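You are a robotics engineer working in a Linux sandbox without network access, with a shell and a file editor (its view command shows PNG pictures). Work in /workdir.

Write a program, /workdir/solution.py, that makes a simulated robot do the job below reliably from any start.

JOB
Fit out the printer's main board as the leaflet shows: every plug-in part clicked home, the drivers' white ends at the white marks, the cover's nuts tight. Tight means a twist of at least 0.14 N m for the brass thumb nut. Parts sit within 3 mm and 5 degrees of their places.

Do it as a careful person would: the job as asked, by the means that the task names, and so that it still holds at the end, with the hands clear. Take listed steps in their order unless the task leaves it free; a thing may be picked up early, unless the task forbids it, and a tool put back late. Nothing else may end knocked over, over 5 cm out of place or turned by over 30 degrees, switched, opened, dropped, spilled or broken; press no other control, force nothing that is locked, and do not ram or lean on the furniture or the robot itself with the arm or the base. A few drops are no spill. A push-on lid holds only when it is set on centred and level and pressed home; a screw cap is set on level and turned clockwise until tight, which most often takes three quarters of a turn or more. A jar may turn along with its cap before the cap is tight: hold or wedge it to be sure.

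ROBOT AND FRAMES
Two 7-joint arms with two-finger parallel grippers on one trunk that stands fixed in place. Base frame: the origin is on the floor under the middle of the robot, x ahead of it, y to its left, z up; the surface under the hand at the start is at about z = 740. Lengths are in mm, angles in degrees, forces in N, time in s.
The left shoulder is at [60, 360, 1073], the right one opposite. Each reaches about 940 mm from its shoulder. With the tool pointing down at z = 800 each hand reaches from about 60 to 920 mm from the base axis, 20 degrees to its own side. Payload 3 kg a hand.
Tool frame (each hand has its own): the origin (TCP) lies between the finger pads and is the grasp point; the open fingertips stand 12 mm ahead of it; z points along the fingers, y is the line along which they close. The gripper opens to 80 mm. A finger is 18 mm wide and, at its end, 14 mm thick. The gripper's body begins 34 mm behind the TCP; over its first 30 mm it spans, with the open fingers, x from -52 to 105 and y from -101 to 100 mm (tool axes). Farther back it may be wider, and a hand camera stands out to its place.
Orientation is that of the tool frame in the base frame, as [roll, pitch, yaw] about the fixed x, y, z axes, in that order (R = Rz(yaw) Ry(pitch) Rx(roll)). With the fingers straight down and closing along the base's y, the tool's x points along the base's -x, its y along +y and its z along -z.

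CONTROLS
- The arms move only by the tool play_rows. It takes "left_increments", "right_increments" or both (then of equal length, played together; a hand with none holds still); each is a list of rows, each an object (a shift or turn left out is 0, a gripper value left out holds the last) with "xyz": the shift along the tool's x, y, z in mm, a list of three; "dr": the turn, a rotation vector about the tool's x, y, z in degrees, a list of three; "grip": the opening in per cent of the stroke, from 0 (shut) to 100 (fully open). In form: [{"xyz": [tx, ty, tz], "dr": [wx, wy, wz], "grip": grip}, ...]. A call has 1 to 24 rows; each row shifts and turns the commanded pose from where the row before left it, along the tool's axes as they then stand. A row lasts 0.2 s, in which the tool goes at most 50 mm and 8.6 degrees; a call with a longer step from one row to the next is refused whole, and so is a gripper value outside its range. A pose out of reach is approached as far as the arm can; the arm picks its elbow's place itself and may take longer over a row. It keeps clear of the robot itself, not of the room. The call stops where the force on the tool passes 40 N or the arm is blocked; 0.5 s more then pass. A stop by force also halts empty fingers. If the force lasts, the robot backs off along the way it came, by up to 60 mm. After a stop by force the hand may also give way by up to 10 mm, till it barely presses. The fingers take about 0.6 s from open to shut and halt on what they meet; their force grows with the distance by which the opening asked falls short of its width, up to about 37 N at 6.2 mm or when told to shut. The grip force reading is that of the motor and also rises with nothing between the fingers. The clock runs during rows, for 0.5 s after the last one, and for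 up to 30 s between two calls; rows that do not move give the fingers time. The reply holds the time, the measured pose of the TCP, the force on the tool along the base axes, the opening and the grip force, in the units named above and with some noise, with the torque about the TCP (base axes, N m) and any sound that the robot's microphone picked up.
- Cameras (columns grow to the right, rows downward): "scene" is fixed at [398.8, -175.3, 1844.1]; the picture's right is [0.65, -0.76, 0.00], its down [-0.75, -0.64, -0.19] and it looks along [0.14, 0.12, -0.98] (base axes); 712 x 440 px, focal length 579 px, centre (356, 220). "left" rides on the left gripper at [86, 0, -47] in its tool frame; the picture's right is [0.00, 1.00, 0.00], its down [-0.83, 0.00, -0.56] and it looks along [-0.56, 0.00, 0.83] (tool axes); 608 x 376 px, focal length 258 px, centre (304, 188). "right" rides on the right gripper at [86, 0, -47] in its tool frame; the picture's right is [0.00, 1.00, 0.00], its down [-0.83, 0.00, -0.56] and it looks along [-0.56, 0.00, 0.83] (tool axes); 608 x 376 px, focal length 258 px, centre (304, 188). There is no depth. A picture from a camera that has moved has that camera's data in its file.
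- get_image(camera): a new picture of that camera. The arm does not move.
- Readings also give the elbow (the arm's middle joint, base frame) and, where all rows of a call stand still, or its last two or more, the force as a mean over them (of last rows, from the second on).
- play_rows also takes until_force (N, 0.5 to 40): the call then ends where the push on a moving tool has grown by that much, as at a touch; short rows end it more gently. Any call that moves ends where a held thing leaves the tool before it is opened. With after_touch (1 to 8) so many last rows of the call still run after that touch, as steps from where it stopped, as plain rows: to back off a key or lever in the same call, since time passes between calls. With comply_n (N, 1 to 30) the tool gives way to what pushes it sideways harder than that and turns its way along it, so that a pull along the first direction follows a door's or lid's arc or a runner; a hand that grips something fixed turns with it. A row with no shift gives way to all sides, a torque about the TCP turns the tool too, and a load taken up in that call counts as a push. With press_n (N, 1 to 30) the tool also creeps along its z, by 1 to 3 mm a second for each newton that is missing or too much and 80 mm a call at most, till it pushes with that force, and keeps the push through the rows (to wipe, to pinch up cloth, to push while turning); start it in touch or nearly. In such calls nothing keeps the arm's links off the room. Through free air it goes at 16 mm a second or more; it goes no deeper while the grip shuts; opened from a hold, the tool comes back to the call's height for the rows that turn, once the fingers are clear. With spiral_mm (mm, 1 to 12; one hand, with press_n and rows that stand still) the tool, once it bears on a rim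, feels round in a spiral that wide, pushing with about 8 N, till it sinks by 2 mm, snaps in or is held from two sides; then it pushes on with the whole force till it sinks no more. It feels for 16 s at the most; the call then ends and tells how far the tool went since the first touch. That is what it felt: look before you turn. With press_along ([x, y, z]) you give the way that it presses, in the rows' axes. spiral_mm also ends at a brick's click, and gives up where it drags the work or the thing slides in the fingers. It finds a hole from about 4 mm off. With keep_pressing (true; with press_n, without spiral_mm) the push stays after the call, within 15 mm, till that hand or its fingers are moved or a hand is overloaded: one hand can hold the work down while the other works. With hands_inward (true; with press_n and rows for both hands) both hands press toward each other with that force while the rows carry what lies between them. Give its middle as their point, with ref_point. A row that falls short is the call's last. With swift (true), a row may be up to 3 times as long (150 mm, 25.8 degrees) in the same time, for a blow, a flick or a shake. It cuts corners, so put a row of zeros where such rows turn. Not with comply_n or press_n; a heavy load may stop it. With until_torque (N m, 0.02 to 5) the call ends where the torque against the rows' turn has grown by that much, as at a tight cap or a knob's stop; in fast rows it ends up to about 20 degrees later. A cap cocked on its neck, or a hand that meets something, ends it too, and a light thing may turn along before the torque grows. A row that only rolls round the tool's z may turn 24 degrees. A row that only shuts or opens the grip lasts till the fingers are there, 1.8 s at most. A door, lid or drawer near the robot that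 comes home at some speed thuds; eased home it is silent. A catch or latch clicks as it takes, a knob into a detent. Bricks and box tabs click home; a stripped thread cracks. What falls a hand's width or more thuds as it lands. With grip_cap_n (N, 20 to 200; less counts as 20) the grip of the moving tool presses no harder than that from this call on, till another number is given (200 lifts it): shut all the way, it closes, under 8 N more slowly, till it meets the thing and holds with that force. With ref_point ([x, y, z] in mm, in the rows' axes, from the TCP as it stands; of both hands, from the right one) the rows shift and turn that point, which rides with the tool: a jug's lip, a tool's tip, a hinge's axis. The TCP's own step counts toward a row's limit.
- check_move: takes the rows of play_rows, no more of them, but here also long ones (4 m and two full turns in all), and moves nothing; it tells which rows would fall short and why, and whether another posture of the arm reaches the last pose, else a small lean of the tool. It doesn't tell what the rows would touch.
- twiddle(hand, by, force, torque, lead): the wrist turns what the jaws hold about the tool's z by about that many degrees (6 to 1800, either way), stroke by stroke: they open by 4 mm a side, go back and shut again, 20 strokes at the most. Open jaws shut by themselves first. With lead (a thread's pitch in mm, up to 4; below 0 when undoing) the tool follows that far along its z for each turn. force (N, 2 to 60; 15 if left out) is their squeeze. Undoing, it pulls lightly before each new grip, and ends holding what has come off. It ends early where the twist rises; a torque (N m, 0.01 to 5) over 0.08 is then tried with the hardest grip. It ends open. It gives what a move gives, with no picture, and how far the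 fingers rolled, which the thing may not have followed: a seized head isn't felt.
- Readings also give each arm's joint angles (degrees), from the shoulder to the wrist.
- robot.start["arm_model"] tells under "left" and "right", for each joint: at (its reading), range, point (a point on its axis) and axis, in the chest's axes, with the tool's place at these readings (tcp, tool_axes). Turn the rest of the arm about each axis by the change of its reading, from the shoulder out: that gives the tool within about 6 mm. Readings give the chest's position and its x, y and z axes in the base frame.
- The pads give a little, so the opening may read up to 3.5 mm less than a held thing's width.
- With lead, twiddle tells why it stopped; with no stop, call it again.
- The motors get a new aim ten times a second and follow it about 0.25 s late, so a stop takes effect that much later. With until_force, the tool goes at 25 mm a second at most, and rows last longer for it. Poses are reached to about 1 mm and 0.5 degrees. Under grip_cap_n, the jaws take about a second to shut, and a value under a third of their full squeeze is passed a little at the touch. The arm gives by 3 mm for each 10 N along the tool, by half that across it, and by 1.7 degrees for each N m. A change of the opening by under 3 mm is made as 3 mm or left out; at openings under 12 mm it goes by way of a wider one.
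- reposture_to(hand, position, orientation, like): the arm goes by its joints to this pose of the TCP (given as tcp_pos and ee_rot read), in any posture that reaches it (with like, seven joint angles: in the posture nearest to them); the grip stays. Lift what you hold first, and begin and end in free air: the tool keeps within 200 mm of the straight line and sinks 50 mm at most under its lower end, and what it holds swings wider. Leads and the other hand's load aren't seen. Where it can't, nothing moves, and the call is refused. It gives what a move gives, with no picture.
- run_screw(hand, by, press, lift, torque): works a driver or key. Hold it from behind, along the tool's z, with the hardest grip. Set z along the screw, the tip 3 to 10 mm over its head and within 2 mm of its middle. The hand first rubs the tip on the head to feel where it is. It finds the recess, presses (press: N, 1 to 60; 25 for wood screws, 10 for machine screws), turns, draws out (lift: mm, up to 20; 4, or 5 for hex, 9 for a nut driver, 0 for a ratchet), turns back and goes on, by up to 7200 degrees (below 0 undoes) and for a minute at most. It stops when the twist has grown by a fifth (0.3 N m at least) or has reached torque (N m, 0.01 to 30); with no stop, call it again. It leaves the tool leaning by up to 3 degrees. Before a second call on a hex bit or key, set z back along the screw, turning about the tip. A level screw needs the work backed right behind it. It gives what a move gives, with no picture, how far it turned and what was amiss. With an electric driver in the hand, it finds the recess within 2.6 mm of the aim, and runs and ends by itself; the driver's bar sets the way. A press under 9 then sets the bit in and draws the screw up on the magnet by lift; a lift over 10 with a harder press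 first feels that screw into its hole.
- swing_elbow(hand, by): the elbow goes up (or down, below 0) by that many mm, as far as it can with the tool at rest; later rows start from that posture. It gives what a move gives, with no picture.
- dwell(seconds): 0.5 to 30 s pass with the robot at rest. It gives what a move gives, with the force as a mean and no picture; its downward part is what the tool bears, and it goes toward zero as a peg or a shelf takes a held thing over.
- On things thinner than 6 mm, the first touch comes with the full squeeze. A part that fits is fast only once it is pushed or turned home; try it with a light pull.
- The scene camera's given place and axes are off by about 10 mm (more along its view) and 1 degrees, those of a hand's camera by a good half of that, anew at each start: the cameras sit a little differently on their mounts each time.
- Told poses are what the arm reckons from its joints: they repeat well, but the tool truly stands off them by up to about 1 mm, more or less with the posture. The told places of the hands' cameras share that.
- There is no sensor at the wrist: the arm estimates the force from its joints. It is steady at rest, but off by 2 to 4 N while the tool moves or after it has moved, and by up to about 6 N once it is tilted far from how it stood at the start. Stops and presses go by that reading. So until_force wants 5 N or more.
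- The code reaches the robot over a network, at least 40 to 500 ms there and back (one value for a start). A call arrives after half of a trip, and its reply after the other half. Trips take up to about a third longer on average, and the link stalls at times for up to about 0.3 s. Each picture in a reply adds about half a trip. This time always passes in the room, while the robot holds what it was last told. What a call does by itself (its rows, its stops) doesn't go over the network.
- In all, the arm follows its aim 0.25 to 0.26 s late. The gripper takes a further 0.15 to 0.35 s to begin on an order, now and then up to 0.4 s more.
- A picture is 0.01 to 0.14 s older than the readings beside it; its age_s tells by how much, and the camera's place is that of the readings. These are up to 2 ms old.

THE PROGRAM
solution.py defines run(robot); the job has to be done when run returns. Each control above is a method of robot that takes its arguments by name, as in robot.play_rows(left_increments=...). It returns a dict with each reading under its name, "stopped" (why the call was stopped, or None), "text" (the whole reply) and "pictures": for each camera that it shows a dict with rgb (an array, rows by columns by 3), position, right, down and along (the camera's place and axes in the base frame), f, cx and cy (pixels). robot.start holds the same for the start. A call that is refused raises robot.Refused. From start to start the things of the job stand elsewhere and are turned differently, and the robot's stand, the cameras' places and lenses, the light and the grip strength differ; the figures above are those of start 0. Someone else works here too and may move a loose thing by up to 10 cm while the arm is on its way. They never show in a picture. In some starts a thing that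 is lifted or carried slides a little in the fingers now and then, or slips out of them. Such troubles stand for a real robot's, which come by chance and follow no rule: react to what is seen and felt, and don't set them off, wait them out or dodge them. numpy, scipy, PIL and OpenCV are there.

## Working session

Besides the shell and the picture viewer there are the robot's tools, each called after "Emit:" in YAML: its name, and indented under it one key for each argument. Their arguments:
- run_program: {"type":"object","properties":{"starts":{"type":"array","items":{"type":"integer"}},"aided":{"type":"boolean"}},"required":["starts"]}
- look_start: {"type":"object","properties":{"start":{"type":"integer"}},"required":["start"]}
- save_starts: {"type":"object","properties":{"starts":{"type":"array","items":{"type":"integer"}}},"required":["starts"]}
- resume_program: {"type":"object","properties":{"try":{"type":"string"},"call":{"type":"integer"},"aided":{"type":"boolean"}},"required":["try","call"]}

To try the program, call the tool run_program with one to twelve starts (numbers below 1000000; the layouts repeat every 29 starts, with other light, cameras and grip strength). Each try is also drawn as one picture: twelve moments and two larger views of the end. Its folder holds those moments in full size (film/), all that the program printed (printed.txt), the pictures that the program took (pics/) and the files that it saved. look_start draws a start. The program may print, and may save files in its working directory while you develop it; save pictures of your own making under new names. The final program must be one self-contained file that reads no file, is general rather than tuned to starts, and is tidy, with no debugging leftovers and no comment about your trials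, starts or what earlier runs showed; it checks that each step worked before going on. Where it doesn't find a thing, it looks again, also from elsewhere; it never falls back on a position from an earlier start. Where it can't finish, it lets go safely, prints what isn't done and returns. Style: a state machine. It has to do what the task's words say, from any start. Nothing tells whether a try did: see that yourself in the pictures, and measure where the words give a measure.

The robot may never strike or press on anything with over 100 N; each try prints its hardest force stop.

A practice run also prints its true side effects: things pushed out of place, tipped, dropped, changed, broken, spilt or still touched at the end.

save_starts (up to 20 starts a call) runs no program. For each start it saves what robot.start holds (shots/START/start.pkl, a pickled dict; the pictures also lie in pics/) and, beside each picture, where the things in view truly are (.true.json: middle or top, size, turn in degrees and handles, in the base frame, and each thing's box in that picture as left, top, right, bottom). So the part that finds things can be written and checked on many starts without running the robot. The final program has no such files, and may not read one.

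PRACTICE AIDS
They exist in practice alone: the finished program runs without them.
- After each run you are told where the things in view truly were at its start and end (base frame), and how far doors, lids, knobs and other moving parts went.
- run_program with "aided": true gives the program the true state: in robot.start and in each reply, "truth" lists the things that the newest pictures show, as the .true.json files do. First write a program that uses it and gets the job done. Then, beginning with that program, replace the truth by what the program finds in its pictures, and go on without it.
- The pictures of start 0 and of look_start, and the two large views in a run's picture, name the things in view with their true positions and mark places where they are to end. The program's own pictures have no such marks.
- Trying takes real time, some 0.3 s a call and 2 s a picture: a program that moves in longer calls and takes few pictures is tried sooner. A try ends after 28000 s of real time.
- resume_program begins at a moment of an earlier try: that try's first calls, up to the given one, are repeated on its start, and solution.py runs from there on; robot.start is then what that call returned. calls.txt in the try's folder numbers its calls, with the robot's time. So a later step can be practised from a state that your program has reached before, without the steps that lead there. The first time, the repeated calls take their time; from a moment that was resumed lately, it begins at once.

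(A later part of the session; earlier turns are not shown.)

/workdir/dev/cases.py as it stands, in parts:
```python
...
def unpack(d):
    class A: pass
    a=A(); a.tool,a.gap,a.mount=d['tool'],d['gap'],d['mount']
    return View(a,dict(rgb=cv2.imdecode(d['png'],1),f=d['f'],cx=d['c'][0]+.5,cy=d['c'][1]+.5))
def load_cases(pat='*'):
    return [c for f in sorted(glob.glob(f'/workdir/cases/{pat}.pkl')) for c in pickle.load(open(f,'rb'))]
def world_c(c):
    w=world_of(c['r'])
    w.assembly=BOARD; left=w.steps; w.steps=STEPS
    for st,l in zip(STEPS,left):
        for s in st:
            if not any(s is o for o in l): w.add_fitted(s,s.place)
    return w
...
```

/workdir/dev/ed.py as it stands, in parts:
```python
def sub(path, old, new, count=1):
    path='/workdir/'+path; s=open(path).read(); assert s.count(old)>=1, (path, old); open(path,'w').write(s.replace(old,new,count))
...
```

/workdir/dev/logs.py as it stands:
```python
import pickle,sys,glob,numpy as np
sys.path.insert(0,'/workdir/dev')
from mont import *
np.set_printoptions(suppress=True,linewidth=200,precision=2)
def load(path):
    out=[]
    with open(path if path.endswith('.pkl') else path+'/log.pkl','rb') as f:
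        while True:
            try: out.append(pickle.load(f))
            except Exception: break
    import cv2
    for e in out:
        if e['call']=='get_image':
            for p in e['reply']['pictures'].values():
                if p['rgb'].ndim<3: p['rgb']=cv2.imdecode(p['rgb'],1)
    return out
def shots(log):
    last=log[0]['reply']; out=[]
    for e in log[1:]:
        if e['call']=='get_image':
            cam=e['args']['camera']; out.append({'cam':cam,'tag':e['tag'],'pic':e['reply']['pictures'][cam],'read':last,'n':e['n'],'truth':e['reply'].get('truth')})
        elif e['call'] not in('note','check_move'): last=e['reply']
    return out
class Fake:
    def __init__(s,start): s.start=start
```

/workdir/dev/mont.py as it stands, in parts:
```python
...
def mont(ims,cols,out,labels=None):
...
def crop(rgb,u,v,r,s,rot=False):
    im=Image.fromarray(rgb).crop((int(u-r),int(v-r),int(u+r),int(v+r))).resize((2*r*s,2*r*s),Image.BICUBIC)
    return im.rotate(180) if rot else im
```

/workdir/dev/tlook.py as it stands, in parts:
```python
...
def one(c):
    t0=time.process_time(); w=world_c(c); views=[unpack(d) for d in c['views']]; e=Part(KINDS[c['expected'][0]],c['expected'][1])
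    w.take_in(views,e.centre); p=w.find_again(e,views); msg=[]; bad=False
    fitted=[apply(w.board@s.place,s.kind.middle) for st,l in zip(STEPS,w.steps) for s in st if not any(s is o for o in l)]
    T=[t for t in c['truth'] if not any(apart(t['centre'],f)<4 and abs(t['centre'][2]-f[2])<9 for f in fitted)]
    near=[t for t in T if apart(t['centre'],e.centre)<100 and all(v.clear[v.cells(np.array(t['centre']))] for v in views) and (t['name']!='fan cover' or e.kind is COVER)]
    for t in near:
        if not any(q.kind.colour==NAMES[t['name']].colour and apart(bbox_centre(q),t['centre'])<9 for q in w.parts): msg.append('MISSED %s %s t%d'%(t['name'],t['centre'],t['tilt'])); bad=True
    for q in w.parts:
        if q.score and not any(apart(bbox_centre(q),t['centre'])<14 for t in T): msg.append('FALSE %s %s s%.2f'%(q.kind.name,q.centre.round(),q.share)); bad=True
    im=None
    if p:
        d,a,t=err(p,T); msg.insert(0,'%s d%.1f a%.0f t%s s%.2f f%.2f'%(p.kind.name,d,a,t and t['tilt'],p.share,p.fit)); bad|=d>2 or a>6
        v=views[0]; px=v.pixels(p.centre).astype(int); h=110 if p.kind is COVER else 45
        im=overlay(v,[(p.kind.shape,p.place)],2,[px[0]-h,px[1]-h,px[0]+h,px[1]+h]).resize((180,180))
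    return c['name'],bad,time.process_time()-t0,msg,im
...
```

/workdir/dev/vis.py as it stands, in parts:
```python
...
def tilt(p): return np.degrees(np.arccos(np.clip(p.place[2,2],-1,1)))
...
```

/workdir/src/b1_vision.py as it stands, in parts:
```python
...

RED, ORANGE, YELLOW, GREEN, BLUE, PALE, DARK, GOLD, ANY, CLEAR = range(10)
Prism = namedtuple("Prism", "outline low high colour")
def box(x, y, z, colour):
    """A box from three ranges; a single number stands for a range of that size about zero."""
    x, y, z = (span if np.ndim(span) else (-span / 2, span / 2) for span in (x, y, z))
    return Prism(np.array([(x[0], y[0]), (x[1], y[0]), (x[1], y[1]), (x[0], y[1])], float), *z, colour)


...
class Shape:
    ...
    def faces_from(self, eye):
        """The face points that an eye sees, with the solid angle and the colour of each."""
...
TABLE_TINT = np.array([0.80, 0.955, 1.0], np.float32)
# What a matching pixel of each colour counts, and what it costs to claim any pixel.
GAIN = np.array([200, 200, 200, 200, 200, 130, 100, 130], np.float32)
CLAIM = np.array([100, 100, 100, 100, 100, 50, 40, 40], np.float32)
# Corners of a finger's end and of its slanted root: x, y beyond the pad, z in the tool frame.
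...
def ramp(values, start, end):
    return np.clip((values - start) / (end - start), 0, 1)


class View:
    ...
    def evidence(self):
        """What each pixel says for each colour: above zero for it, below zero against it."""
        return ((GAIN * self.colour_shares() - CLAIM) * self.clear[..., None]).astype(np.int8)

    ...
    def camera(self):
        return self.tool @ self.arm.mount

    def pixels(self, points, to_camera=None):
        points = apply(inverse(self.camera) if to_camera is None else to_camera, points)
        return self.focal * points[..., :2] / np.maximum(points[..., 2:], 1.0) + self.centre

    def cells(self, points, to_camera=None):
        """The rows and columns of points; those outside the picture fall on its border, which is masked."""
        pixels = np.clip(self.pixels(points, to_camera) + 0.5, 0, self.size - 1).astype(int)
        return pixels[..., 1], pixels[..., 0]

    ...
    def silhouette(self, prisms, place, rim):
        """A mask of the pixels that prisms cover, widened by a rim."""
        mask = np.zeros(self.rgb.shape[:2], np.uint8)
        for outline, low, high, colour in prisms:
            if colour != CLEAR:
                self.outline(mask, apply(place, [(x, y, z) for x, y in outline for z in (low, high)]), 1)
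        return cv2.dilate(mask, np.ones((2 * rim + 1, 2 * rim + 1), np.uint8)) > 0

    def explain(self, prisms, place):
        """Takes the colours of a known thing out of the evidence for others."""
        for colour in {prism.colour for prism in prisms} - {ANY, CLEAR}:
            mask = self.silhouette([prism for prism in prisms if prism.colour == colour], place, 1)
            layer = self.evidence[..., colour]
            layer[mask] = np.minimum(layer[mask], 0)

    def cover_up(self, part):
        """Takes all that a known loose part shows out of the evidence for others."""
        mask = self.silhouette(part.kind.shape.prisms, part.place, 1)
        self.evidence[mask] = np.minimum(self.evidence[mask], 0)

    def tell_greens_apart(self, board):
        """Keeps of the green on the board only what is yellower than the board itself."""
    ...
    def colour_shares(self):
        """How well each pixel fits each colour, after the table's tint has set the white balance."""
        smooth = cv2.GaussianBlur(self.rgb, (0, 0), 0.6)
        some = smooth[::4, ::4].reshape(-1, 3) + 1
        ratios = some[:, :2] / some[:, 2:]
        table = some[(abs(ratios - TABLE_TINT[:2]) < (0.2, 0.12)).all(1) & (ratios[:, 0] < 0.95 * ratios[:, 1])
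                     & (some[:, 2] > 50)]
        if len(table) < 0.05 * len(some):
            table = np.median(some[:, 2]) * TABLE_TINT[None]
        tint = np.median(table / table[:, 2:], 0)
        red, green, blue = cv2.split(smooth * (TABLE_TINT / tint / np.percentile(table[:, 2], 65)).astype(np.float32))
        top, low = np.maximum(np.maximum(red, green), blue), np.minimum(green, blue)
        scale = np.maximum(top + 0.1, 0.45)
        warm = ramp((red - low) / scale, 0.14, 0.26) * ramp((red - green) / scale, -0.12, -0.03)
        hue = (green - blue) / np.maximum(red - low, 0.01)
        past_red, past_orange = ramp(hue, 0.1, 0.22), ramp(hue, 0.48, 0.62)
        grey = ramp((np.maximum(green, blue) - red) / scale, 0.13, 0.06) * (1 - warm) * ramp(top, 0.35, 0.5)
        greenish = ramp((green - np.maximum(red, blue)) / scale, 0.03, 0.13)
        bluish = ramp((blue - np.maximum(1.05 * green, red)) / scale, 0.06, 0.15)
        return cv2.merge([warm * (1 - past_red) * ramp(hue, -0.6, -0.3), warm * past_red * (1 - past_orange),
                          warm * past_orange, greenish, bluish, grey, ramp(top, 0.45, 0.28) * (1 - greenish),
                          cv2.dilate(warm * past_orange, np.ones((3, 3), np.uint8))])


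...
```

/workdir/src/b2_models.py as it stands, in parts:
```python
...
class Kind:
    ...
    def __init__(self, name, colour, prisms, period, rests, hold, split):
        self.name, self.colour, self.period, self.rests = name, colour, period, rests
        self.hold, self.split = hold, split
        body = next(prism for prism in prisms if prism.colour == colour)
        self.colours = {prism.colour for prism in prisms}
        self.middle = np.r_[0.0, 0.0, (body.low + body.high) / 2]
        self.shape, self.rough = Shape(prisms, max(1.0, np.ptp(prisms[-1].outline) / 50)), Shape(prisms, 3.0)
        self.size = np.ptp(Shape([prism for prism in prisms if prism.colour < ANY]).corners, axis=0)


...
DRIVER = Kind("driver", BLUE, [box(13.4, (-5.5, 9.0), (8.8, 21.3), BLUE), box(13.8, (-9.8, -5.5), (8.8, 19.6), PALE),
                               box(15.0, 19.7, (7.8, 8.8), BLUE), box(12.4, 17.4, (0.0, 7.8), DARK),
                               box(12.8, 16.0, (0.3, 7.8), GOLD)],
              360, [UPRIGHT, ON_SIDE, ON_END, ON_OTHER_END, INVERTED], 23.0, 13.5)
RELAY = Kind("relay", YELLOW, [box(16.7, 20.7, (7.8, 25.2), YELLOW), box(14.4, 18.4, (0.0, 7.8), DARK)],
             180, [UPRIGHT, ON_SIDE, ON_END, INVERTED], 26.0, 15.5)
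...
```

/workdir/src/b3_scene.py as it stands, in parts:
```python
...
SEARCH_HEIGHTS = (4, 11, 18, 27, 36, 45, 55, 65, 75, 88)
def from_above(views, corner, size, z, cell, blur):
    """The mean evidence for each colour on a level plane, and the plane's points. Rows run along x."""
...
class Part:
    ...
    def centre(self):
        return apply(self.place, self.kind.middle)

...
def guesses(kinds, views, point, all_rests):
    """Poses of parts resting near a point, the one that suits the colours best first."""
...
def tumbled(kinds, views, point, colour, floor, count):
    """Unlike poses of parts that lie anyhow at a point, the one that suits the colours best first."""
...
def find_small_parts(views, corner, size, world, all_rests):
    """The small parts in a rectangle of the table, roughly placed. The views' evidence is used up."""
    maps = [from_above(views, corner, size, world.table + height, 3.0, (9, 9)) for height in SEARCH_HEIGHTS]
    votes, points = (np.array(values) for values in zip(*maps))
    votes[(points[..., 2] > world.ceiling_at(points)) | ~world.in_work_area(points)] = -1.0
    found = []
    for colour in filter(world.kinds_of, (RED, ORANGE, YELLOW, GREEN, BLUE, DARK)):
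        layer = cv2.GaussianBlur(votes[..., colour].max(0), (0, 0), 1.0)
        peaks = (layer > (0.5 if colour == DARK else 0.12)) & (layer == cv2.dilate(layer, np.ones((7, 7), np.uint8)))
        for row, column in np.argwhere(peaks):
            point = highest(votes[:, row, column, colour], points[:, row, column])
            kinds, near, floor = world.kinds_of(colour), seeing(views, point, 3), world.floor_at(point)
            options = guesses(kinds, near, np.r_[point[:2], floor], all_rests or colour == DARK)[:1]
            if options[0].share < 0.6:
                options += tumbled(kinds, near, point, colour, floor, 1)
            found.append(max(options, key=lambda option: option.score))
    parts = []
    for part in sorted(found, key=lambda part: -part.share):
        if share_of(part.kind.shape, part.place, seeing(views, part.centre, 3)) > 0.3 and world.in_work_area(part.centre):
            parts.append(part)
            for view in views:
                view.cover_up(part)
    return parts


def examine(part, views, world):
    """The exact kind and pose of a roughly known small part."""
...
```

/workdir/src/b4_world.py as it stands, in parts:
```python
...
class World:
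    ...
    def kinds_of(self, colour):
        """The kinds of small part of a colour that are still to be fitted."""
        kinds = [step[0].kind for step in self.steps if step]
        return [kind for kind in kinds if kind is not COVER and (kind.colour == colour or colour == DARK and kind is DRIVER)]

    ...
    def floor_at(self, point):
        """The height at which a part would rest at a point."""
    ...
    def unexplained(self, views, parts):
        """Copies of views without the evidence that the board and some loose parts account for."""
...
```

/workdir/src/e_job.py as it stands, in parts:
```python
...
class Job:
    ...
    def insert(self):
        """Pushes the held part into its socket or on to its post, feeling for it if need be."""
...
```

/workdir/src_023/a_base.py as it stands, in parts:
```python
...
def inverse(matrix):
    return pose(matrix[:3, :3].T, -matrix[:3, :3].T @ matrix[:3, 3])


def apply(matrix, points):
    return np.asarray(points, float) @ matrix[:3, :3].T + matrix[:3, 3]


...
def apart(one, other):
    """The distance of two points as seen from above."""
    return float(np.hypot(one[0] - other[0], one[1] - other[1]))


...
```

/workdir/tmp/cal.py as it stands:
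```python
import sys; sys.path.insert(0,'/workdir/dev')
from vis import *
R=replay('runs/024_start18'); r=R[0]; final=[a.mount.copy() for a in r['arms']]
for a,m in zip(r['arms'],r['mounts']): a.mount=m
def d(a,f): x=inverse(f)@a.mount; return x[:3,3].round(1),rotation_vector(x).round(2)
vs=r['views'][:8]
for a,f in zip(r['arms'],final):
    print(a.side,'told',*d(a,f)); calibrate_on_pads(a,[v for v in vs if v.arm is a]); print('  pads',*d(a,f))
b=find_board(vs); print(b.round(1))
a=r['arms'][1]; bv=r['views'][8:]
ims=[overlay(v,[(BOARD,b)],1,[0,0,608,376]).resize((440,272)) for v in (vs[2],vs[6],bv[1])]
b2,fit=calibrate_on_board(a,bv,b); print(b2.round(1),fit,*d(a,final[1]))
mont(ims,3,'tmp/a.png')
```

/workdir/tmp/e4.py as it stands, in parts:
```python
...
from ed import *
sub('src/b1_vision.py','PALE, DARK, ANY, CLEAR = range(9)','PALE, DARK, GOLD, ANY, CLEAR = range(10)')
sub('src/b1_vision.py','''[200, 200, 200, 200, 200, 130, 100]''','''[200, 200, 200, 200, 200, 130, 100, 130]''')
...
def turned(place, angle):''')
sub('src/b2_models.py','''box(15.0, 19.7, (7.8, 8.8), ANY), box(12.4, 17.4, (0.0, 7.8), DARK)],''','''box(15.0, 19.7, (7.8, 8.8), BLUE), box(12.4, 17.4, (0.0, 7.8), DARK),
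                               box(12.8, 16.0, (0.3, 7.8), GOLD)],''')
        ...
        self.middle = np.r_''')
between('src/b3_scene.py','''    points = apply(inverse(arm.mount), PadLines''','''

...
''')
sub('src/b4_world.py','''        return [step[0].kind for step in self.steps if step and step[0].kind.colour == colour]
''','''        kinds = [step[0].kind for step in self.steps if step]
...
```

```bash
cd /workdir; cat dev/vis.py dev/logwrap.py dev/devrun.py dev/odd.py
```

```text
import sys,time; sys.path.insert(0,'/workdir/dev')
from logs import *
exec(''.join(open('/workdir/src/'+f).read() for f in sorted(__import__('os').listdir('/workdir/src')) if f.endswith('.py')))
def views_of(path,want=lambda s:True):
    log=load(path); arms={s:Arm(Fake(log[0]['reply']),s) for s in('left','right')}; out=[]
    for s in shots(log):
        if s['cam']=='scene' or not want(s): continue
        a=arms[s['cam']]; a.reply=s['read']; v=View(a,s['pic']); v.tag=s['tag']; v.truth=s['truth']; v.n=s['n']; out.append(v)
    return arms,out,log
PAL=np.array([[255,0,0],[255,130,0],[255,255,0],[0,200,0],[0,60,255],[255,255,255],[90,0,90]],float)
def classes(v):
    c=v.colours; im=np.clip(c@PAL+(1-c.sum(-1,keepdims=True).clip(0,1))*60,0,255)*(0.4+.6*v.clear[...,None]); return im.astype('uint8')
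def overlay(v,items,s=3,box=None,gamma=.8):
    """items: (shape, place)"""
    if box is None:
        px=np.concatenate([v.pixels(apply(p,sh.corners)) for sh,p in items]); lo=px.min(0)-8; hi=px.max(0)+8; box=[int(lo[0]),int(lo[1]),int(hi[0]),int(hi[1])]
    im=Image.fromarray((255*(v.rgb/255)**gamma).astype('uint8')).crop(box).resize(((box[2]-box[0])*s,(box[3]-box[1])*s),Image.BICUBIC); d=ImageDraw.Draw(im)
    for sh,p in items:
        pts,_=sh.edges_from(apply(inverse(p),v.camera[:3,3]))
        for u,w in (v.pixels(apply(p,pts))+.5-box[:2])*s: d.ellipse([u-1,w-1,u+.5,w+.5],fill=(255,0,255))
    return im
NAMES={'motor driver':DRIVER,'terminal block':TERMINAL,'yellow relay':RELAY,'red fuse':RED_FUSE,'blue fuse':BLUE_FUSE,'brass thumb nut':NUT,'spacer sleeve':SLEEVE,'fan cover':COVER}
def bbox_centre(p):
    c=p.kind.shape.corners; return apply(p.place,(c.min(0)+c.max(0))/2)
def tilt(p): return np.degrees(np.arccos(np.clip(p.place[2,2],-1,1)))
def yaw_true(p):
    return heading(p.place[:3,0]) if tilt(p)<45 else heading(p.place[:3,2])
KINDS={st[0].kind.name:st[0].kind for st in STEPS}
def replay(path):
    """yields state records with their views"""
    log=load(path); arms={s:Arm(Fake(log[0]['reply']),s) for s in('left','right')}; out=[]; last=log[0]['reply']
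    for e in log[1:]:
        if e['call']=='note': 
            if 'state' in e: out.append(dict(e,views=[],calls=[],before=last))
        elif e['call']=='get_image':
            a=arms[e['args']['camera']]; a.reply=last; v=View(a,e['reply']['pictures'][a.side]); v.n=e['n']; v.truth=e['reply'].get('truth'); v.read=last; out[-1]['views'].append(v)
        else: last=e['reply']; out[-1]['calls'].append(e)
    for a,m,b in zip(arms.values(),out[-1]['mounts'],out[-1]['boards']): a.mount,a.board=m,b
    for r in out:
        r['A']=arms[r['arm']]; r['arms']=list(arms.values())
        for k in('load','part'):
            if r[k]: r[k]=Part(KINDS[r[k][0]],r[k][1])
    return out
def world_of(r):
    w=World.__new__(World); w.board=r['board']; w.leaflet,w.tray=r['furniture']; w.parts=[Part(KINDS[n],p) for n,p in r['parts']]
    w.assembly=Shape([Prism(*p) for p in r['prisms']],3.0) if r['prisms'] else BOARD
    w.steps=[[s for s in st if any(np.allclose(s.place,p) for p in left)] for st,left in zip(STEPS,r['steps'] or [[s.place for s in st] for st in STEPS])]
    return w


# ======== development wrapper: logs calls and pictures ========
import pickle as _pickle, time as _time, os as _os
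class _Spy:
    def __init__(s, robot):
        s._r = robot; s.start = robot.start; s.Refused = robot.Refused; s.n = 0; s.last = robot.start; s.tag = ''; s.hook = lambda *a: None
        s.f = open('log.pkl', 'wb')
        st = {k: v for k, v in robot.start.items() if k != 'pictures'}
        st['pictures'] = {c: {k: (np.array(v) if k == 'rgb' else v) for k, v in dict(p).items()} for c, p in robot.start['pictures'].items()}
        _pickle.dump({'call': 'start', 'reply': st}, s.f)
    def note(s, **k):
        _pickle.dump({'call': 'note', **k}, s.f); s.f.flush()
    def __getattr__(s, name):
        def call(**k):
            r = getattr(s._r, name)(**k); s.n += 1
            d = {a: b for a, b in r.items() if a != 'pictures'}
            if name == 'get_image':
                d['pictures'] = {c: {a: (cv2.imencode('.png', np.array(b))[1] if a == 'rgb' else b) for a, b in dict(p).items()} for c, p in r['pictures'].items()}
            _pickle.dump({'call': name, 'n': s.n, 'args': k, 'reply': d, 'tag': s.tag}, s.f); s.f.flush()
            s.hook(name, k, r)
            return r
        return call


# ======== development only: trace of the states ========
np.set_printoptions(suppress=True, linewidth=200, precision=1)
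def _pp(place):
    return '%s y%.0f t%.0f' % (place[:3, 3].round(1), heading(place[:3, 0]) if abs(place[2, 2]) > .7 else heading(place[:3, 2]), np.degrees(np.arccos(np.clip(place[2, 2], -1, 1))))
def _held(p):
    return '%s p%.1f' % (p.place[:3, 3].round(1), np.degrees(np.arctan2(p.place[0, 2], -p.place[2, 2])))
def _trace(robot):
    out = open('trace.txt', 'w')
    def say(*a): print(*a, file=out, flush=True)
    def wrap_state(name):
        f = getattr(Job, name)
        def g(self):
            robot.tag = name; n0 = robot.n; c0 = _time.process_time(); before = self.load
            robot.note(state=name, n=n0, arm=self.arm.side, mounts=[a.mount for a in self.arms], boards=[a.board for a in self.arms],
                       board=self.world and self.world.board, load=self.load and (self.load.kind.name, self.load.place),
                       part=self.part and (self.part.kind.name, self.part.place), place=self.place,
                       parts=self.world and [(p.kind.name, p.place) for p in self.world.parts],
                       prisms=self.world and [tuple(p) for p in self.world.assembly.prisms] if name in ('aim', 'check', 'look', 'survey', 'choose') else None,
                       furniture=self.world and (self.world.leaflet, self.world.tray), steps=self.world and [[s.place for s in st] for st in self.world.steps])
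            r = f(self); x = ''
            if name in ('calibrate', 'survey') and self.world: x = '%d parts %s' % (len(self.world.parts), [_pp(a.board) for a in self.arms])
            if name == 'choose' and self.plan and self.seats: x = '%s %s %s o%.0f p%.0f' % (self.plan.part.kind.name, self.plan.part.centre.round(), self.plan.way.name, self.plan.grasp.opening - self.plan.grasp.width, pitch_of(self.plan.grasp.tool))
            if name in ('look', 'check') and self.part: x = '%s %s s%.2f f%.2f' % (self.part.kind.name, _pp(self.part.place), self.part.share, self.part.fit)
            if name in ('pick', 'hand_over', 'aim') and self.load: x = 'gap %.1f held %s s%.2f f%.2f' % (self.arm.gap, _held(self.load), self.load.share, self.load.fit)
            if name == 'aim' and self.load: x += ' seat %s board %s' % (self.place[:2, 3], (self.world.board - self.arm.board)[:3, 3].round(2))
            if name == 'screw': x = 'tight %s' % self.tight
            if name == 'insert' and self.load: x = 'off %s' % ((inverse(self.world.board) @ self.arm.tool @ self.load.place - self.place)[:3, 3].round(1))
            say('%4d t%4.0f c%4.1f %s%4.0f %s>%s %s' % (n0, self.arm.reply['t'], _time.process_time() - c0, self.arm.side[0], self.arm.joints[2], name, r.name, x))
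            return r
        setattr(Job, name, g)
    for s in State:
        if s.name != 'END': wrap_state(s.name.lower())
    def wrap_fn(name, show):
        f = globals()[name]
        def g(*a, **k):
            r = f(*a, **k); say('        ', name, show(r, *a)); return r
        globals()[name] = g
    wrap_fn('find_offered', lambda r, p, *a: 'd %s rot %s s%.2f f%.2f' % ((r.centre - p.centre).round(1), rotation_vector(r.place @ inverse(p.place)).round(1), r.share, r.fit))
    wrap_fn('find_fitted', lambda r, k, p, *a: 'd %s s%.2f f%.2f' % ((r.place - p)[:3, 3].round(1), r.share, r.fit))
    wrap_fn('calibrate_on_board', lambda r, a, v, *b: '%d views fit %.2f' % (len(v), r[1]))
    def odd(name, k, r):
        text = [l for l in r['text'].split('\n') if not l.startswith(('left_', 'right_', 'chest', 't:')) and 'joints allow' not in l and 'so far' not in l and 'truth' not in l]
        if text and name not in ('get_image', 'swing_elbow'):
            side = k.get('hand') or ('left' if 'left_increments' in k else 'right')
            say('        ', robot.n, name, {a: b for a, b in k.items() if a in ('by', 'torque', 'press_n', 'spiral_mm')}, r[side + '_tcp_pos'], ' | '.join(text)[:260])
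    robot.hook = odd
def run(robot):
    t0 = _time.time()
    robot = _Spy(robot); _trace(robot)
    job = Job(robot); job.run()
    print('real %.0f cpu %.0f calls %d' % (_time.time() - t0, _time.process_time(), robot.n))
"""prints the unusual lines of traces: odd.py RUN [start...]"""
import sys,re,glob,collections
run=sys.argv[1]
dirs=[f'runs/{run}_start{s}' for s in sys.argv[2:]] or sorted(glob.glob(f'/workdir/runs/{run}_start*'),key=lambda d:int(d.split('start')[-1]))
for d in dirs:
    L=open(d+'/trace.txt').read().split('\n'); c=collections.Counter(); out=[]
    for i,l in enumerate(L):
        m=re.search(r' (\w+>\w+)',l); t=m and m.group(1)
        if t: c[t]+=1
        bad=False
        if t in('calibrate>CALIBRATE','choose>SURVEY','pick>LOOK','insert>AIM','aim>SET_DOWN','check>LOOK','hand_over>SET_DOWN','look>SURVEY') or (t and t.endswith('SEARCH')): bad=True
        if t and t.endswith('FINISH') and t!='choose>FINISH': bad=True
        if t=='look>CHOOSE' and l.rstrip().endswith('CHOOSE'): bad=True
        if t=='check>CHOOSE' and not l.rstrip().endswith('CHOOSE'): bad=True
        if t=='screw>CHECK' and 'False' in l: bad=True
        if t and float(re.search(r' c ?([\d.]+)',l).group(1))>15 and 'calib' not in t: bad=True
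        if any(w in l for w in('out of reach','limit at','left the tool','thud','crack','blocked','slid')): bad=True
        if 'spiral' in l: c['spiral']+=1; bad=bad or 'two sides' not in l
        if 'twiddle' in l and "'by': 300" in l:
            c['final']+=1; bad=bad or 'rose' not in l
        if t=='aim>INSERT':
            p=[x for x in L[max(0,i-6):i] if 'held' in x]
            if p:
                a,b=(np.array(re.search(r'held \[([^\]]*)\]',x).group(1).split(),float) for x in(p[-1],l)) if (np:=__import__('numpy')) else 0
                if abs(a-b).max()>1.8: bad=True; l+=' WAS %s'%a
        if bad: out.append(re.sub(r' +',' ',l)[:190])
    print('==',d.split('/')[-1],'picks',sum(v for k,v in c.items() if k.startswith('pick>')),'aside',c['pick>SET_DOWN'],'hand',c['pick>HAND_OVER'],'spirals',c['spiral'],'finals',c['final'])
    print('\n'.join(out[:14])+('\n   ... %d more'%(len(out)-14) if len(out)>14 else '')) if out else 0
```

```bash
cd /workdir; export OMP_NUM_THREADS=1 OPENBLAS_NUM_THREADS=1; time python dev/tlook.py '*' easy 2>&1 | sed -E 's/; FALSE nut[^;]*//g' | awk '{ if (length($0)>0) print }' > tmp/easy.txt; wc -l tmp/easy.txt; grep -v '^[^ ]* [0-9]*s nut d' tmp/easy.txt | head -60; python tmp/cal.py
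```

```text
133 tmp/easy.txt
023_start10:82 2s driver d1.1 a0 t0 s0.90 f0.75
023_start10:105 2s driver d1.3 a2 t0 s0.86 f0.71
023_start10:144 3s driver d1.9 a1 t0 s0.72 f0.75
023_start10:165 2s driver d1.5 a0 t0 s0.84 f0.75
023_start10:179 2s driver d1.8 a1 t0 s0.83 f0.77
023_start10:272 1s blue fuse d1.4 a0 t90 s0.92 f0.84
023_start10:428 1s sleeve d0.9 a0 t0 s0.88 f0.93
023_start11:97 3s driver d1.7 a2 t0 s0.84 f0.50
023_start11:175 1s driver d1.0 a0 t0 s0.84 f0.68
023_start11:258 1s blue fuse d0.9 a0 t90 s0.81 f0.76
023_start11:312 1s red fuse d1.4 a0 t90 s0.93 f0.80
023_start11:388 1s terminal block d0.7 a0 t0 s0.88 f0.50
023_start11:494 1s sleeve d0.8 a0 t0 s0.92 f0.83
023_start12:58 3s driver d1.0 a1 t0 s0.87 f0.64
023_start12:77 2s driver d1.0 a1 t0 s0.84 f0.68
023_start12:145 2s driver d1.3 a0 t0 s0.92 f0.68
023_start12:286 1s terminal block d1.2 a0 t0 s0.82 f0.65
023_start13:76 2s driver d1.1 a1 t0 s0.88 f0.75
023_start13:144 3s driver d1.0 a1 t0 s0.84 f0.73
023_start13:269 2s red fuse d1.3 a0 t90 s0.83 f0.90
023_start13:364 1s sleeve d0.6 a0 t0 s0.95 f0.98
023_start13:384 2s sleeve d0.9 a0 t0 s0.95 f0.96
023_start4:101 3s driver d1.1 a0 t0 s0.87 f0.73
023_start4:119 2s driver d1.0 a0 t0 s0.92 f0.80
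023_start4:138 2s driver d1.3 a0 t0 s0.84 f0.60
023_start4:160 2s driver d1.0 a1 t0 s0.88 f0.67
023_start4:238 1s blue fuse d1.2 a0 t90 s0.84 f0.93
023_start4:289 1s red fuse d1.2 a0 t90 s0.93 f0.80
023_start4:369 1s terminal block d0.6 a3 t0 s0.87 f0.48
023_start4:411 1s sleeve d0.7 a0 t0 s0.95 f0.92
023_start5:205 1s blue fuse d1.2 a0 t90 s0.95 f0.92
023_start5:377 1s sleeve d0.7 a0 t0 s0.94 f0.94
023_start6:64 3s driver d1.4 a0 t0 s0.86 f0.61
023_start6:116 3s driver d1.4 a1 t0 s0.85 f0.57
023_start6:139 2s driver d1.0 a0 t0 s0.84 f0.54
023_start7:83 3s driver d0.8 a0 t0 s0.89 f0.76
023_start7:87 3s driver d0.8 a1 t0 s0.91 f0.75
023_start7:112 2s driver d1.7 a1 t0 s0.78 f0.64
023_start7:136 3s driver d0.8 a0 t0 s0.91 f0.77
023_start7:152 2s driver d0.8 a1 t0 s0.85 f0.67
023_start7:177 1s driver d1.5 a0 t0 s0.88 f0.68
023_start7:192 1s driver d1.5 a1 t0 s0.81 f0.57
023_start7:314 1s red fuse d1.9 a0 t90 s0.69 f0.77
023_start7:462 1s sleeve d1.3 a0 t0 s0.96 f0.89
023_start7:499 1s sleeve d1.3 a0 t90 s1.00 f0.97
023_start8:83 2s driver d0.9 a0 t0 s0.93 f0.77
023_start8:134 1s driver d1.0 a0 t0 s0.84 f0.61
023_start8:155 5s driver d0.7 a1 t0 s0.88 f0.65; FALSE driver [691. 193. 756.] s0.31
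023_start8:251 2s red fuse d1.5 a0 t90 s0.97 f0.87
023_start8:348 1s sleeve d0.4 a0 t0 s0.94 f0.95
023_start8:370 1s sleeve d0.6 a0 t0 s0.92 f0.97
023_start8:394 1s sleeve d0.6 a0 t0 s0.98 f0.96
023_start9:79 2s driver d0.9 a0 t0 s0.82 f0.65
023_start9:97 1s driver d0.9 a1 t0 s0.84 f0.66
023_start9:118 2s driver d0.4 a0 t0 s0.87 f0.70
023_start9:134 2s driver d0.5 a0 t0 s0.88 f0.58
023_start9:171 2s driver d1.2 a2 t0 s0.87 f0.67
023_start9:216 1s blue fuse d1.4 a0 t90 s0.93 f0.76
023_start9:254 1s red fuse d1.1 a0 t90 s0.94 f0.80
023_start9:308 1s terminal block d0.6 a0 t0 s0.89 f0.77
left told [ 2.8  0.3 -1.5] [0.09 0.02 0.07]
  pads [-0.   0.1 -0.1] [0.09 0.02 0.01]
right told [  2.7   4.9 -12.5] [-0.14 -0.28 -0.46]
  pads [ 0.6 -0.2  0.2] [-0.14 -0.28  0.06]
[[   1.     0.     0.   632. ]
 [   0.     1.     0.  -120. ]
 [   0.     0.     1.   756.2]
 [   0.     0.     0.     1. ]]
[[   1.    -0.     0.   630.2]
 [   0.     1.     0.  -119.8]
 [   0.     0.     1.   755.9]
 [   0.     0.     0.     1. ]] 0.6927390694618225 [-0.1  0.  -0. ] [ 0.02  0.05 -0.04]
real	3m36.770s
user	7m4.508s
sys	0m2.602s
```

```bash
cd /workdir; sed -i "s/if q.score and not any(apart/if q.score and not (q.kind is NUT and q.share>.55) and not any(apart/" dev/tlook.py; tail -1 tmp/easy.txt; grep -E 'FALSE|MISSED' tmp/easy.txt; awk '{for(i=1;i<=NF;i++){ if($i ~ /^d[0-9]/){d=substr($i,2)+0; a=substr($(i+1),2)+0; if(d>2||a>6) print}}}' tmp/easy.txt | head -30; python - <<'E'
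import pickle,re
R=pickle.load(open('/workdir/tmp/tlook.pkl','rb'))
import collections
for n,bad,t,msg in R:
    for m in msg:
        if m.startswith('FALSE nut') and float(m.split(' s')[-1])<.6: print(n,m)
E
```

```text
301 cases 132 bad; cpu mean 1.4 max 5.0
023_start8:155 5s driver d0.7 a1 t0 s0.88 f0.65; FALSE driver [691. 193. 756.] s0.31
024_start15:419 4s MISSED motor driver [679.0, -92.0, 767.0] t180
024_start15:512 2s blue fuse d1.5 a0 t90 s0.93 f0.84; MISSED motor driver [679.0, -92.0, 767.0] t180
024_start15:568 2s blue fuse d1.6 a0 t90 s0.94 f0.83; MISSED motor driver [679.0, -92.0, 767.0] t180
024_start16:610 1s FALSE nut [549. -56. 749.] s0.97
024_start19:401 1s MISSED motor driver [629.0, -142.0, 766.0] t96
023_start10:492 1s nut d117.0 a0 t0 s0.97 f0.69
023_start10:529 1s nut d268.8 a0 t0 s0.91 f0.81
023_start10:591 1s nut d99.0 a99 tNone s0.97 f0.66
023_start11:537 1s nut d2.3 a0 t0 s0.94 f0.68
023_start11:570 1s nut d99.0 a99 tNone s0.92 f0.61
023_start11:601 1s nut d99.0 a99 tNone s0.92 f0.62
023_start11:632 1s nut d99.0 a99 tNone s0.92 f0.69
023_start12:505 1s nut d99.0 a99 tNone s0.96 f0.71
023_start12:532 2s nut d99.0 a99 tNone s0.98 f0.76
023_start12:561 1s nut d99.0 a99 tNone s0.95 f0.81
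023_start13:475 1s nut d222.8 a0 t0 s0.97 f0.83
023_start13:506 1s nut d108.9 a0 t0 s0.96 f0.74
023_start13:581 1s nut d99.0 a99 tNone s0.97 f0.88
023_start4:498 1s nut d268.0 a0 t0 s0.97 f0.76
023_start4:534 1s nut d347.3 a0 t0 s0.96 f0.84
023_start4:598 1s nut d99.0 a99 tNone s0.97 f0.82
023_start5:464 1s nut d166.6 a0 t0 s0.96 f0.72
023_start5:492 1s nut d150.5 a0 t0 s0.94 f0.77
023_start5:522 1s nut d221.1 a0 t0 s0.96 f0.76
023_start7:559 1s nut d239.8 a0 t0 s0.94 f0.76
023_start7:587 1s nut d188.9 a0 t0 s0.98 f0.80
023_start7:622 1s nut d152.0 a0 t0 s0.97 f0.82
023_start8:467 1s nut d119.1 a0 t0 s0.94 f0.75
023_start8:533 1s nut d99.0 a99 tNone s0.96 f0.78
023_start8:563 1s nut d99.0 a99 tNone s0.96 f0.81
023_start9:454 1s nut d254.6 a0 t0 s0.95 f0.69
023_start9:512 2s nut d99.0 a99 tNone s0.94 f0.70
023_start9:543 1s nut d99.0 a99 tNone s0.98 f0.83
024_start17:692 1s nut d144.2 a0 t0 s0.94 f0.88
024_start17:765 1s nut d99.0 a99 tNone s0.93 f0.81
```

```bash
cd /workdir; cat > tmp/miss.py <<'E'
import sys; sys.path.insert(0,'/workdir/dev')
from cases import *
want={'024_start15:423':(679,-92,767),'024_start15:512':(679,-92,767),'024_start19:218':(630,-135,766),'024_start19:401':(629,-142,766),'024_start17:364':None}
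ims=[];lab=[]
for c in load_cases('024*'):
    if c['name'] in want:
        pt=want[c['name']]
        if pt is None: pt=[t['centre'] for t in c['truth'] if t['name']=='terminal block' and t['tilt']>20][0]; print(pt)
        pt=np.array(pt,float)
        for d in c['views']:
            v=unpack(d); px=v.pixels(pt).astype(int); h=45
            ims.append(Image.fromarray((255*(v.rgb/255)**.8).astype('uint8')).crop([px[0]-h,px[1]-h,px[0]+h,px[1]+h]).resize((240,240),Image.BICUBIC)); lab.append(c['name'])
mont(ims,5,'tmp/a.png',lab)
E
python tmp/miss.py
```

```text
[552.0, -124.0, 748.0]
```

View /workdir/tmp/a.png

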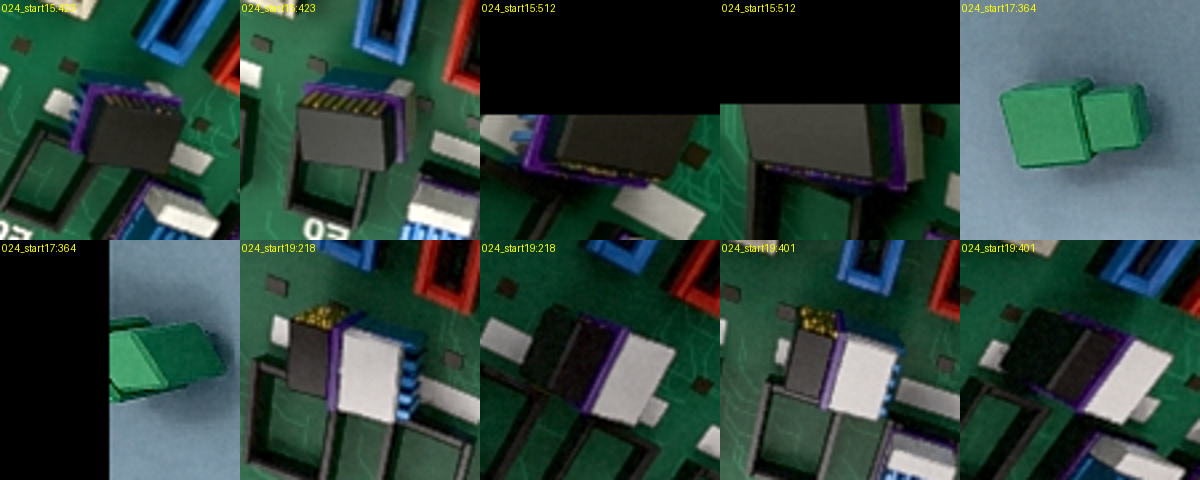

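```bash
cd /workdir; cat > tmp/viol.py <<'E'
import sys; sys.path.insert(0,'/workdir/dev')
from cases import *
def viol(v):
    smooth = cv2.GaussianBlur(v.rgb, (0, 0), 0.6)
    some = smooth[::4, ::4].reshape(-1, 3) + 1
    ratios = some[:, :2] / some[:, 2:]
    table = some[(abs(ratios - TABLE_TINT[:2]) < (0.2, 0.12)).all(1) & (ratios[:, 0] < 0.95 * ratios[:, 1]) & (some[:, 2] > 50)]
    if len(table) < 0.05 * len(some): table = np.median(some[:, 2]) * TABLE_TINT[None]
    tint = np.median(table / table[:, 2:], 0)
    red, green, blue = cv2.split(smooth * (TABLE_TINT / tint / np.percentile(table[:, 2], 65)).astype(np.float32))
    top=np.maximum(np.maximum(red, green), blue); scale=np.maximum(top+.1,.45)
    return ramp(np.minimum((red-green)/scale+.04,(blue-green)/scale-.1),0.0,0.08)
ims=[];lab=[]
C=load_cases('024*')
for c in C:
    if c['name'] in('024_start15:423','024_start19:218') or c['state']=='survey' and c['name'].startswith('024_start19') and len(ims)<6:
        v=unpack(c['views'][1 if c['state']=='look' else 6]); m=viol(v)
        ims+=[Image.fromarray(v.rgb.astype('uint8')),Image.fromarray((m*255).astype('uint8')).convert('RGB')]; lab+=[c['name']]*2
mont(ims[:6],2,'tmp/a.png',lab[:6])
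E
python tmp/viol.py
```

```text
(no output)
```

View /workdir/tmp/a.png

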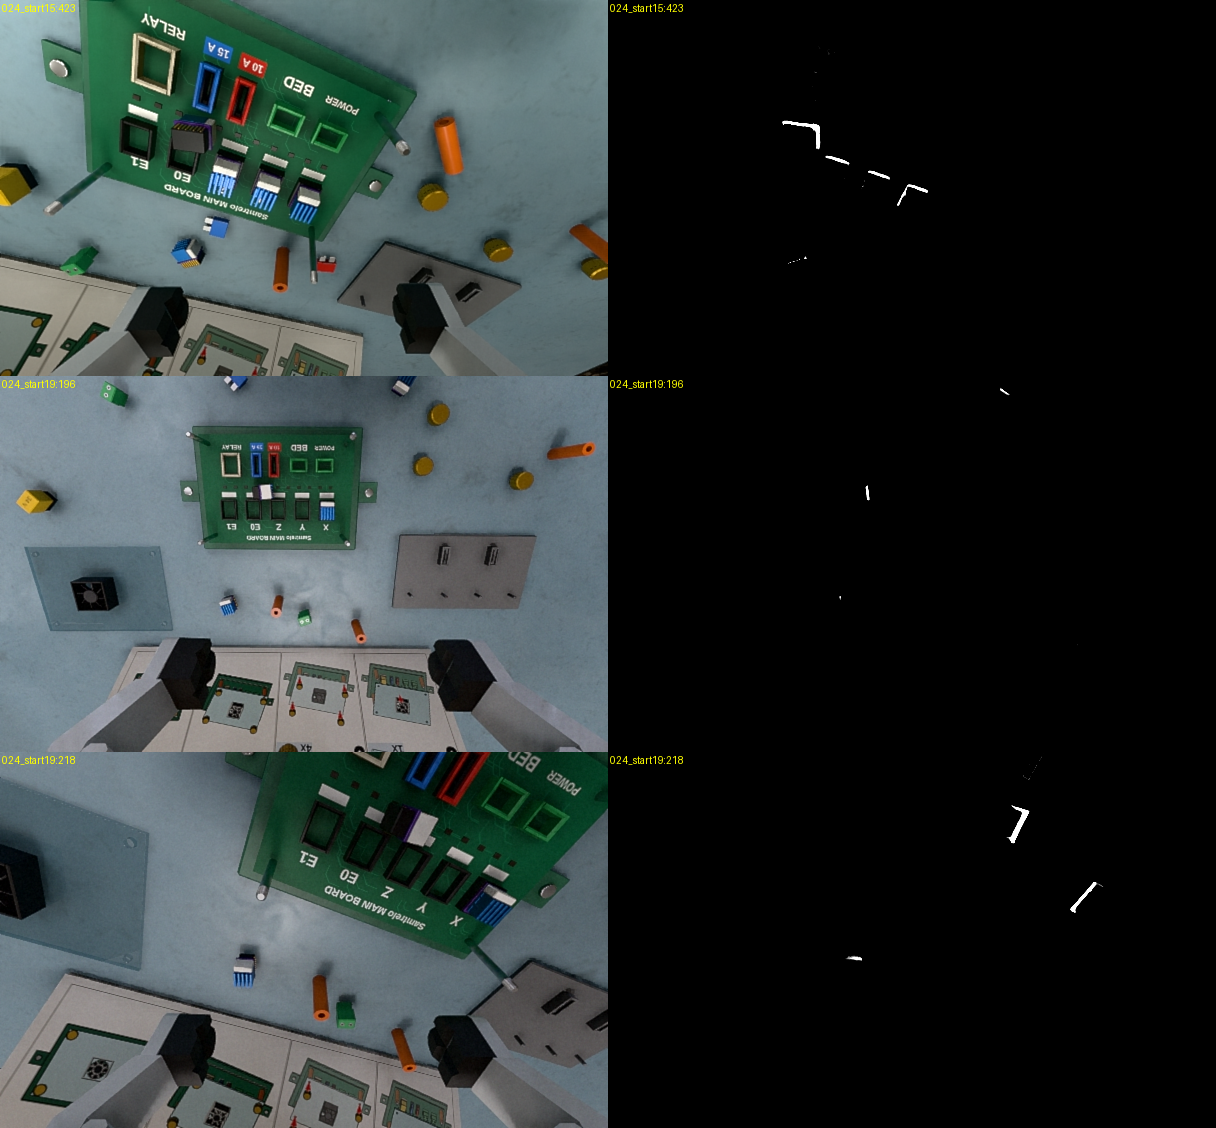

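```bash
cd /workdir; cat > tmp/e5.py <<'E'
import sys; sys.path.insert(0,'/workdir/dev')
from ed import *
V='src/b1_vision.py'; M='src/b2_models.py'; S='src/b3_scene.py'; W='src/b4_world.py'
sub(V,"DARK, GOLD, ANY, CLEAR = range(10)","DARK, GOLD, VIOLET, ANY, CLEAR = range(11)")
sub(V,"[200, 200, 200, 200, 200, 130, 100, 130]","[200, 200, 200, 200, 200, 130, 100, 130, 145]")
sub(V,"[100, 100, 100, 100, 100, 50, 40, 40]","[100, 100, 100, 100, 100, 50, 40, 40, 20]")
sub(V,"""        return cv2.merge([warm""","""        violet = ramp(np.minimum((red - green) / scale + 0.04, (blue - green) / scale - 0.1), 0.0, 0.08)
        return cv2.merge([warm""")
sub(V,"""cv2.dilate(warm * past_orange, np.ones((3, 3), np.uint8))])""","""cv2.dilate(warm * past_orange, np.ones((3, 3))), cv2.dilate(violet, np.ones((5, 5)))])""")
sub(V,"""            mask = self.silhouette([prism for prism in prisms if prism.colour == colour], place, 1)""","""            mask = self.silhouette([prism for prism in prisms if prism.colour == colour], place, 5 if colour == VIOLET else 1)""")
sub(V,"""        self.evidence[mask] = np.minimum(self.evidence[mask], 0)
""","""        self.evidence[mask] = np.minimum(self.evidence[mask], 0)
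        self.explain([prism for prism in part.kind.shape.prisms if prism.colour == VIOLET], part.place)
""")
sub(M,"box(15.0, 19.7, (7.8, 8.8), BLUE)","box(15.0, 19.7, (7.8, 8.8), VIOLET)")
sub(M,"        self.colours = {prism.colour for prism in prisms}\n","")
sub(S,"(RED, ORANGE, YELLOW, GREEN, BLUE, DARK)):","(RED, ORANGE, YELLOW, GREEN, BLUE, VIOLET)):")
sub(S,"(0.5 if colour == DARK else 0.12)","(0.0 if colour == VIOLET else 0.12)")
sub(S,"all_rests or colour == DARK","all_rests or colour == VIOLET")
sub(W,"colour == DARK and kind is DRIVER","colour == VIOLET and kind is DRIVER")
E
python tmp/e5.py; export OMP_NUM_THREADS=1 OPENBLAS_NUM_THREADS=1; time python dev/tlook.py '*' hard 2>&1 | cut -c1-170
```

```text
024_start15:159 4s driver d2.5 a7 t93 s0.84 f0.50
024_start15:170 5s driver d2.4 a10 t93 s0.80 f0.50
024_start15:423 4s MISSED motor driver [679.0, -92.0, 767.0] t180
024_start17:364 1s MISSED terminal block [552.0, -124.0, 748.0] t90
024_start17:740 1s nut d2.6 a0 t0 s0.91 f0.81
024_start17:886 1s nut d99.0 a99 tNone s0.97 f0.67
60 cases 6 bad; cpu mean 2.4 max 5.3
real	1m12.603s
user	2m21.730s
sys	0m0.967s
```

```bash
cd /workdir; cat > tmp/d1.py <<'E'
import sys; sys.path.insert(0,'/workdir/dev')
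from cases import *
for c in load_cases('024_start15'):
    if c['name']=='024_start15:423':
        w=world_c(c); views=[unpack(d) for d in c['views']]; print(c['expected'][0],c['expected'][1][:3,3]); pt=np.array([679,-92,767.])
        print([t for t in c['truth'] if apart(t['centre'],pt)<5])
        vs=w.unexplained(views,[])
        maps = [from_above(vs, pt[:2]-30, (60,60), w.table + height, 3.0, (9, 9)) for height in SEARCH_HEIGHTS]
        print([round(float(m[0][...,VIOLET].max()),2) for m in maps])
        o=guesses([DRIVER],vs,np.r_[pt[:2],w.floor_at(pt)],True)[:2]+tumbled([DRIVER],vs,pt,VIOLET,w.floor_at(pt),3)
        for p in o: print(p.centre.round(),round(tilt(p)),round(p.score),round(p.share,2))
        p=examine(o[2],vs,w); print(p.centre.round(),round(tilt(p)),round(p.score),round(p.share,2),p.fit)
        for v in vs:
            pts,ang,col=DRIVER.shape.faces_from(apply(inverse(p.place),v.camera[:3,3])); r,cc=v.cells(apply(p.place,pts))
            print({int(k):(round(ang[col==k].sum()*v.focal**2),round(v.evidence[r,cc,k][col==k].mean())) for k in set(col)})
E
python tmp/d1.py
```

```text
driver [679.13 -90.45 776.76]
[{'name': 'motor driver', 'centre': [679.0, -92.0, 767.0], 'size': [15.0, 20.0, 22.0], 'yaw': 14.0, 'tilt': 180, 'foot_top_z': [756.0, 778.0]}]
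[0.78, 0.8, 0.71, 0.68, 0.5, 0.48, 0.26, 0.23, 0.25, 0.03]
[680. -92. 762.] 180 58060 0.36
[679. -94. 765.] 180 44663 0.29
[679. -92. 765.] 171 65705 0.44
[678. -93. 769.] 168 54592 0.37
[680. -94. 764.] 167 47895 0.31
[679. -93. 762.] 180 42184 0.29 0.5743634104728699
{4: (192, -18), 5: (22, 21), 6: (642, 40), 7: (89, -32), 8: (112, 125)}
{4: (137, 7), 5: (126, -21), 6: (571, -5), 7: (121, 65), 8: (106, 125)}
```

```bash
cd /workdir; cat > tmp/e6.py <<'E'
import sys; sys.path.insert(0,'/workdir/dev')
from ed import *
V='src/b1_vision.py'; M='src/b2_models.py'; S='src/b3_scene.py'; W='src/b4_world.py'
sub(V,"DARK, GOLD, VIOLET, ANY, CLEAR = range(11)","DARK, DULL, GOLD, VIOLET, ANY, CLEAR = range(12)")
sub(V,"130, 100, 130, 145]","130, 100, 100, 130, 145]")
sub(V,"50, 40, 40, 20]","50, 40, 40, 40, 20]")
sub(V,"""        return cv2.merge([warm""","""        dark = ramp(top, 0.45, 0.28) * (1 - greenish)
        return cv2.merge([warm""")
sub(V,"""grey, ramp(top, 0.45, 0.28) * (1 - greenish),""","""grey, dark, np.minimum(dark + grey * ramp(top, 0.85, 0.65), 1),""")
sub(M,"box(12.4, 17.4, (0.0, 7.8), DARK)","box(12.4, 17.4, (0.0, 7.8), DULL)")
sub(M,"box(14.4, 18.4, (0.0, 7.8), DARK)","box(14.4, 18.4, (0.0, 7.8), DULL)")
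E
python tmp/e6.py; export OMP_NUM_THREADS=1 OPENBLAS_NUM_THREADS=1; python tmp/d1.py; time python dev/tlook.py '*' hard 2>&1 | cut -c1-170
```

```text
driver [679.13 -90.45 776.76]
[{'name': 'motor driver', 'centre': [679.0, -92.0, 767.0], 'size': [15.0, 20.0, 22.0], 'yaw': 14.0, 'tilt': 180, 'foot_top_z': [756.0, 778.0]}]
[0.78, 0.8, 0.71, 0.68, 0.5, 0.48, 0.26, 0.23, 0.25, 0.03]
[680. -92. 762.] 180 99153 0.61
[680. -94. 762.] 180 87912 0.54
[680. -92. 764.] 175 106015 0.68
[679. -93. 768.] 167 101645 0.68
[680. -94. 764.] 171 97079 0.63
[679. -93. 762.] 180 77737 0.54 0.5726239681243896
{4: (192, -18), 5: (22, 21), 7: (642, 50), 8: (89, -32), 9: (112, 125)}
{4: (137, 7), 5: (126, -21), 7: (571, 42), 8: (121, 65), 9: (106, 125)}
024_start15:159 4s driver d2.4 a9 t93 s0.85 f0.47
024_start15:170 4s driver d2.3 a11 t93 s0.80 f0.54
024_start17:364 1s MISSED terminal block [552.0, -124.0, 748.0] t90
024_start17:740 1s nut d2.6 a0 t0 s0.91 f0.81
024_start17:886 1s nut d99.0 a99 tNone s0.97 f0.67
024_start19:218 3s driver d2.5 a2 t96 s0.66 f0.43
60 cases 6 bad; cpu mean 2.3 max 6.0
real	1m11.463s
user	2m19.076s
sys	0m0.818s
```

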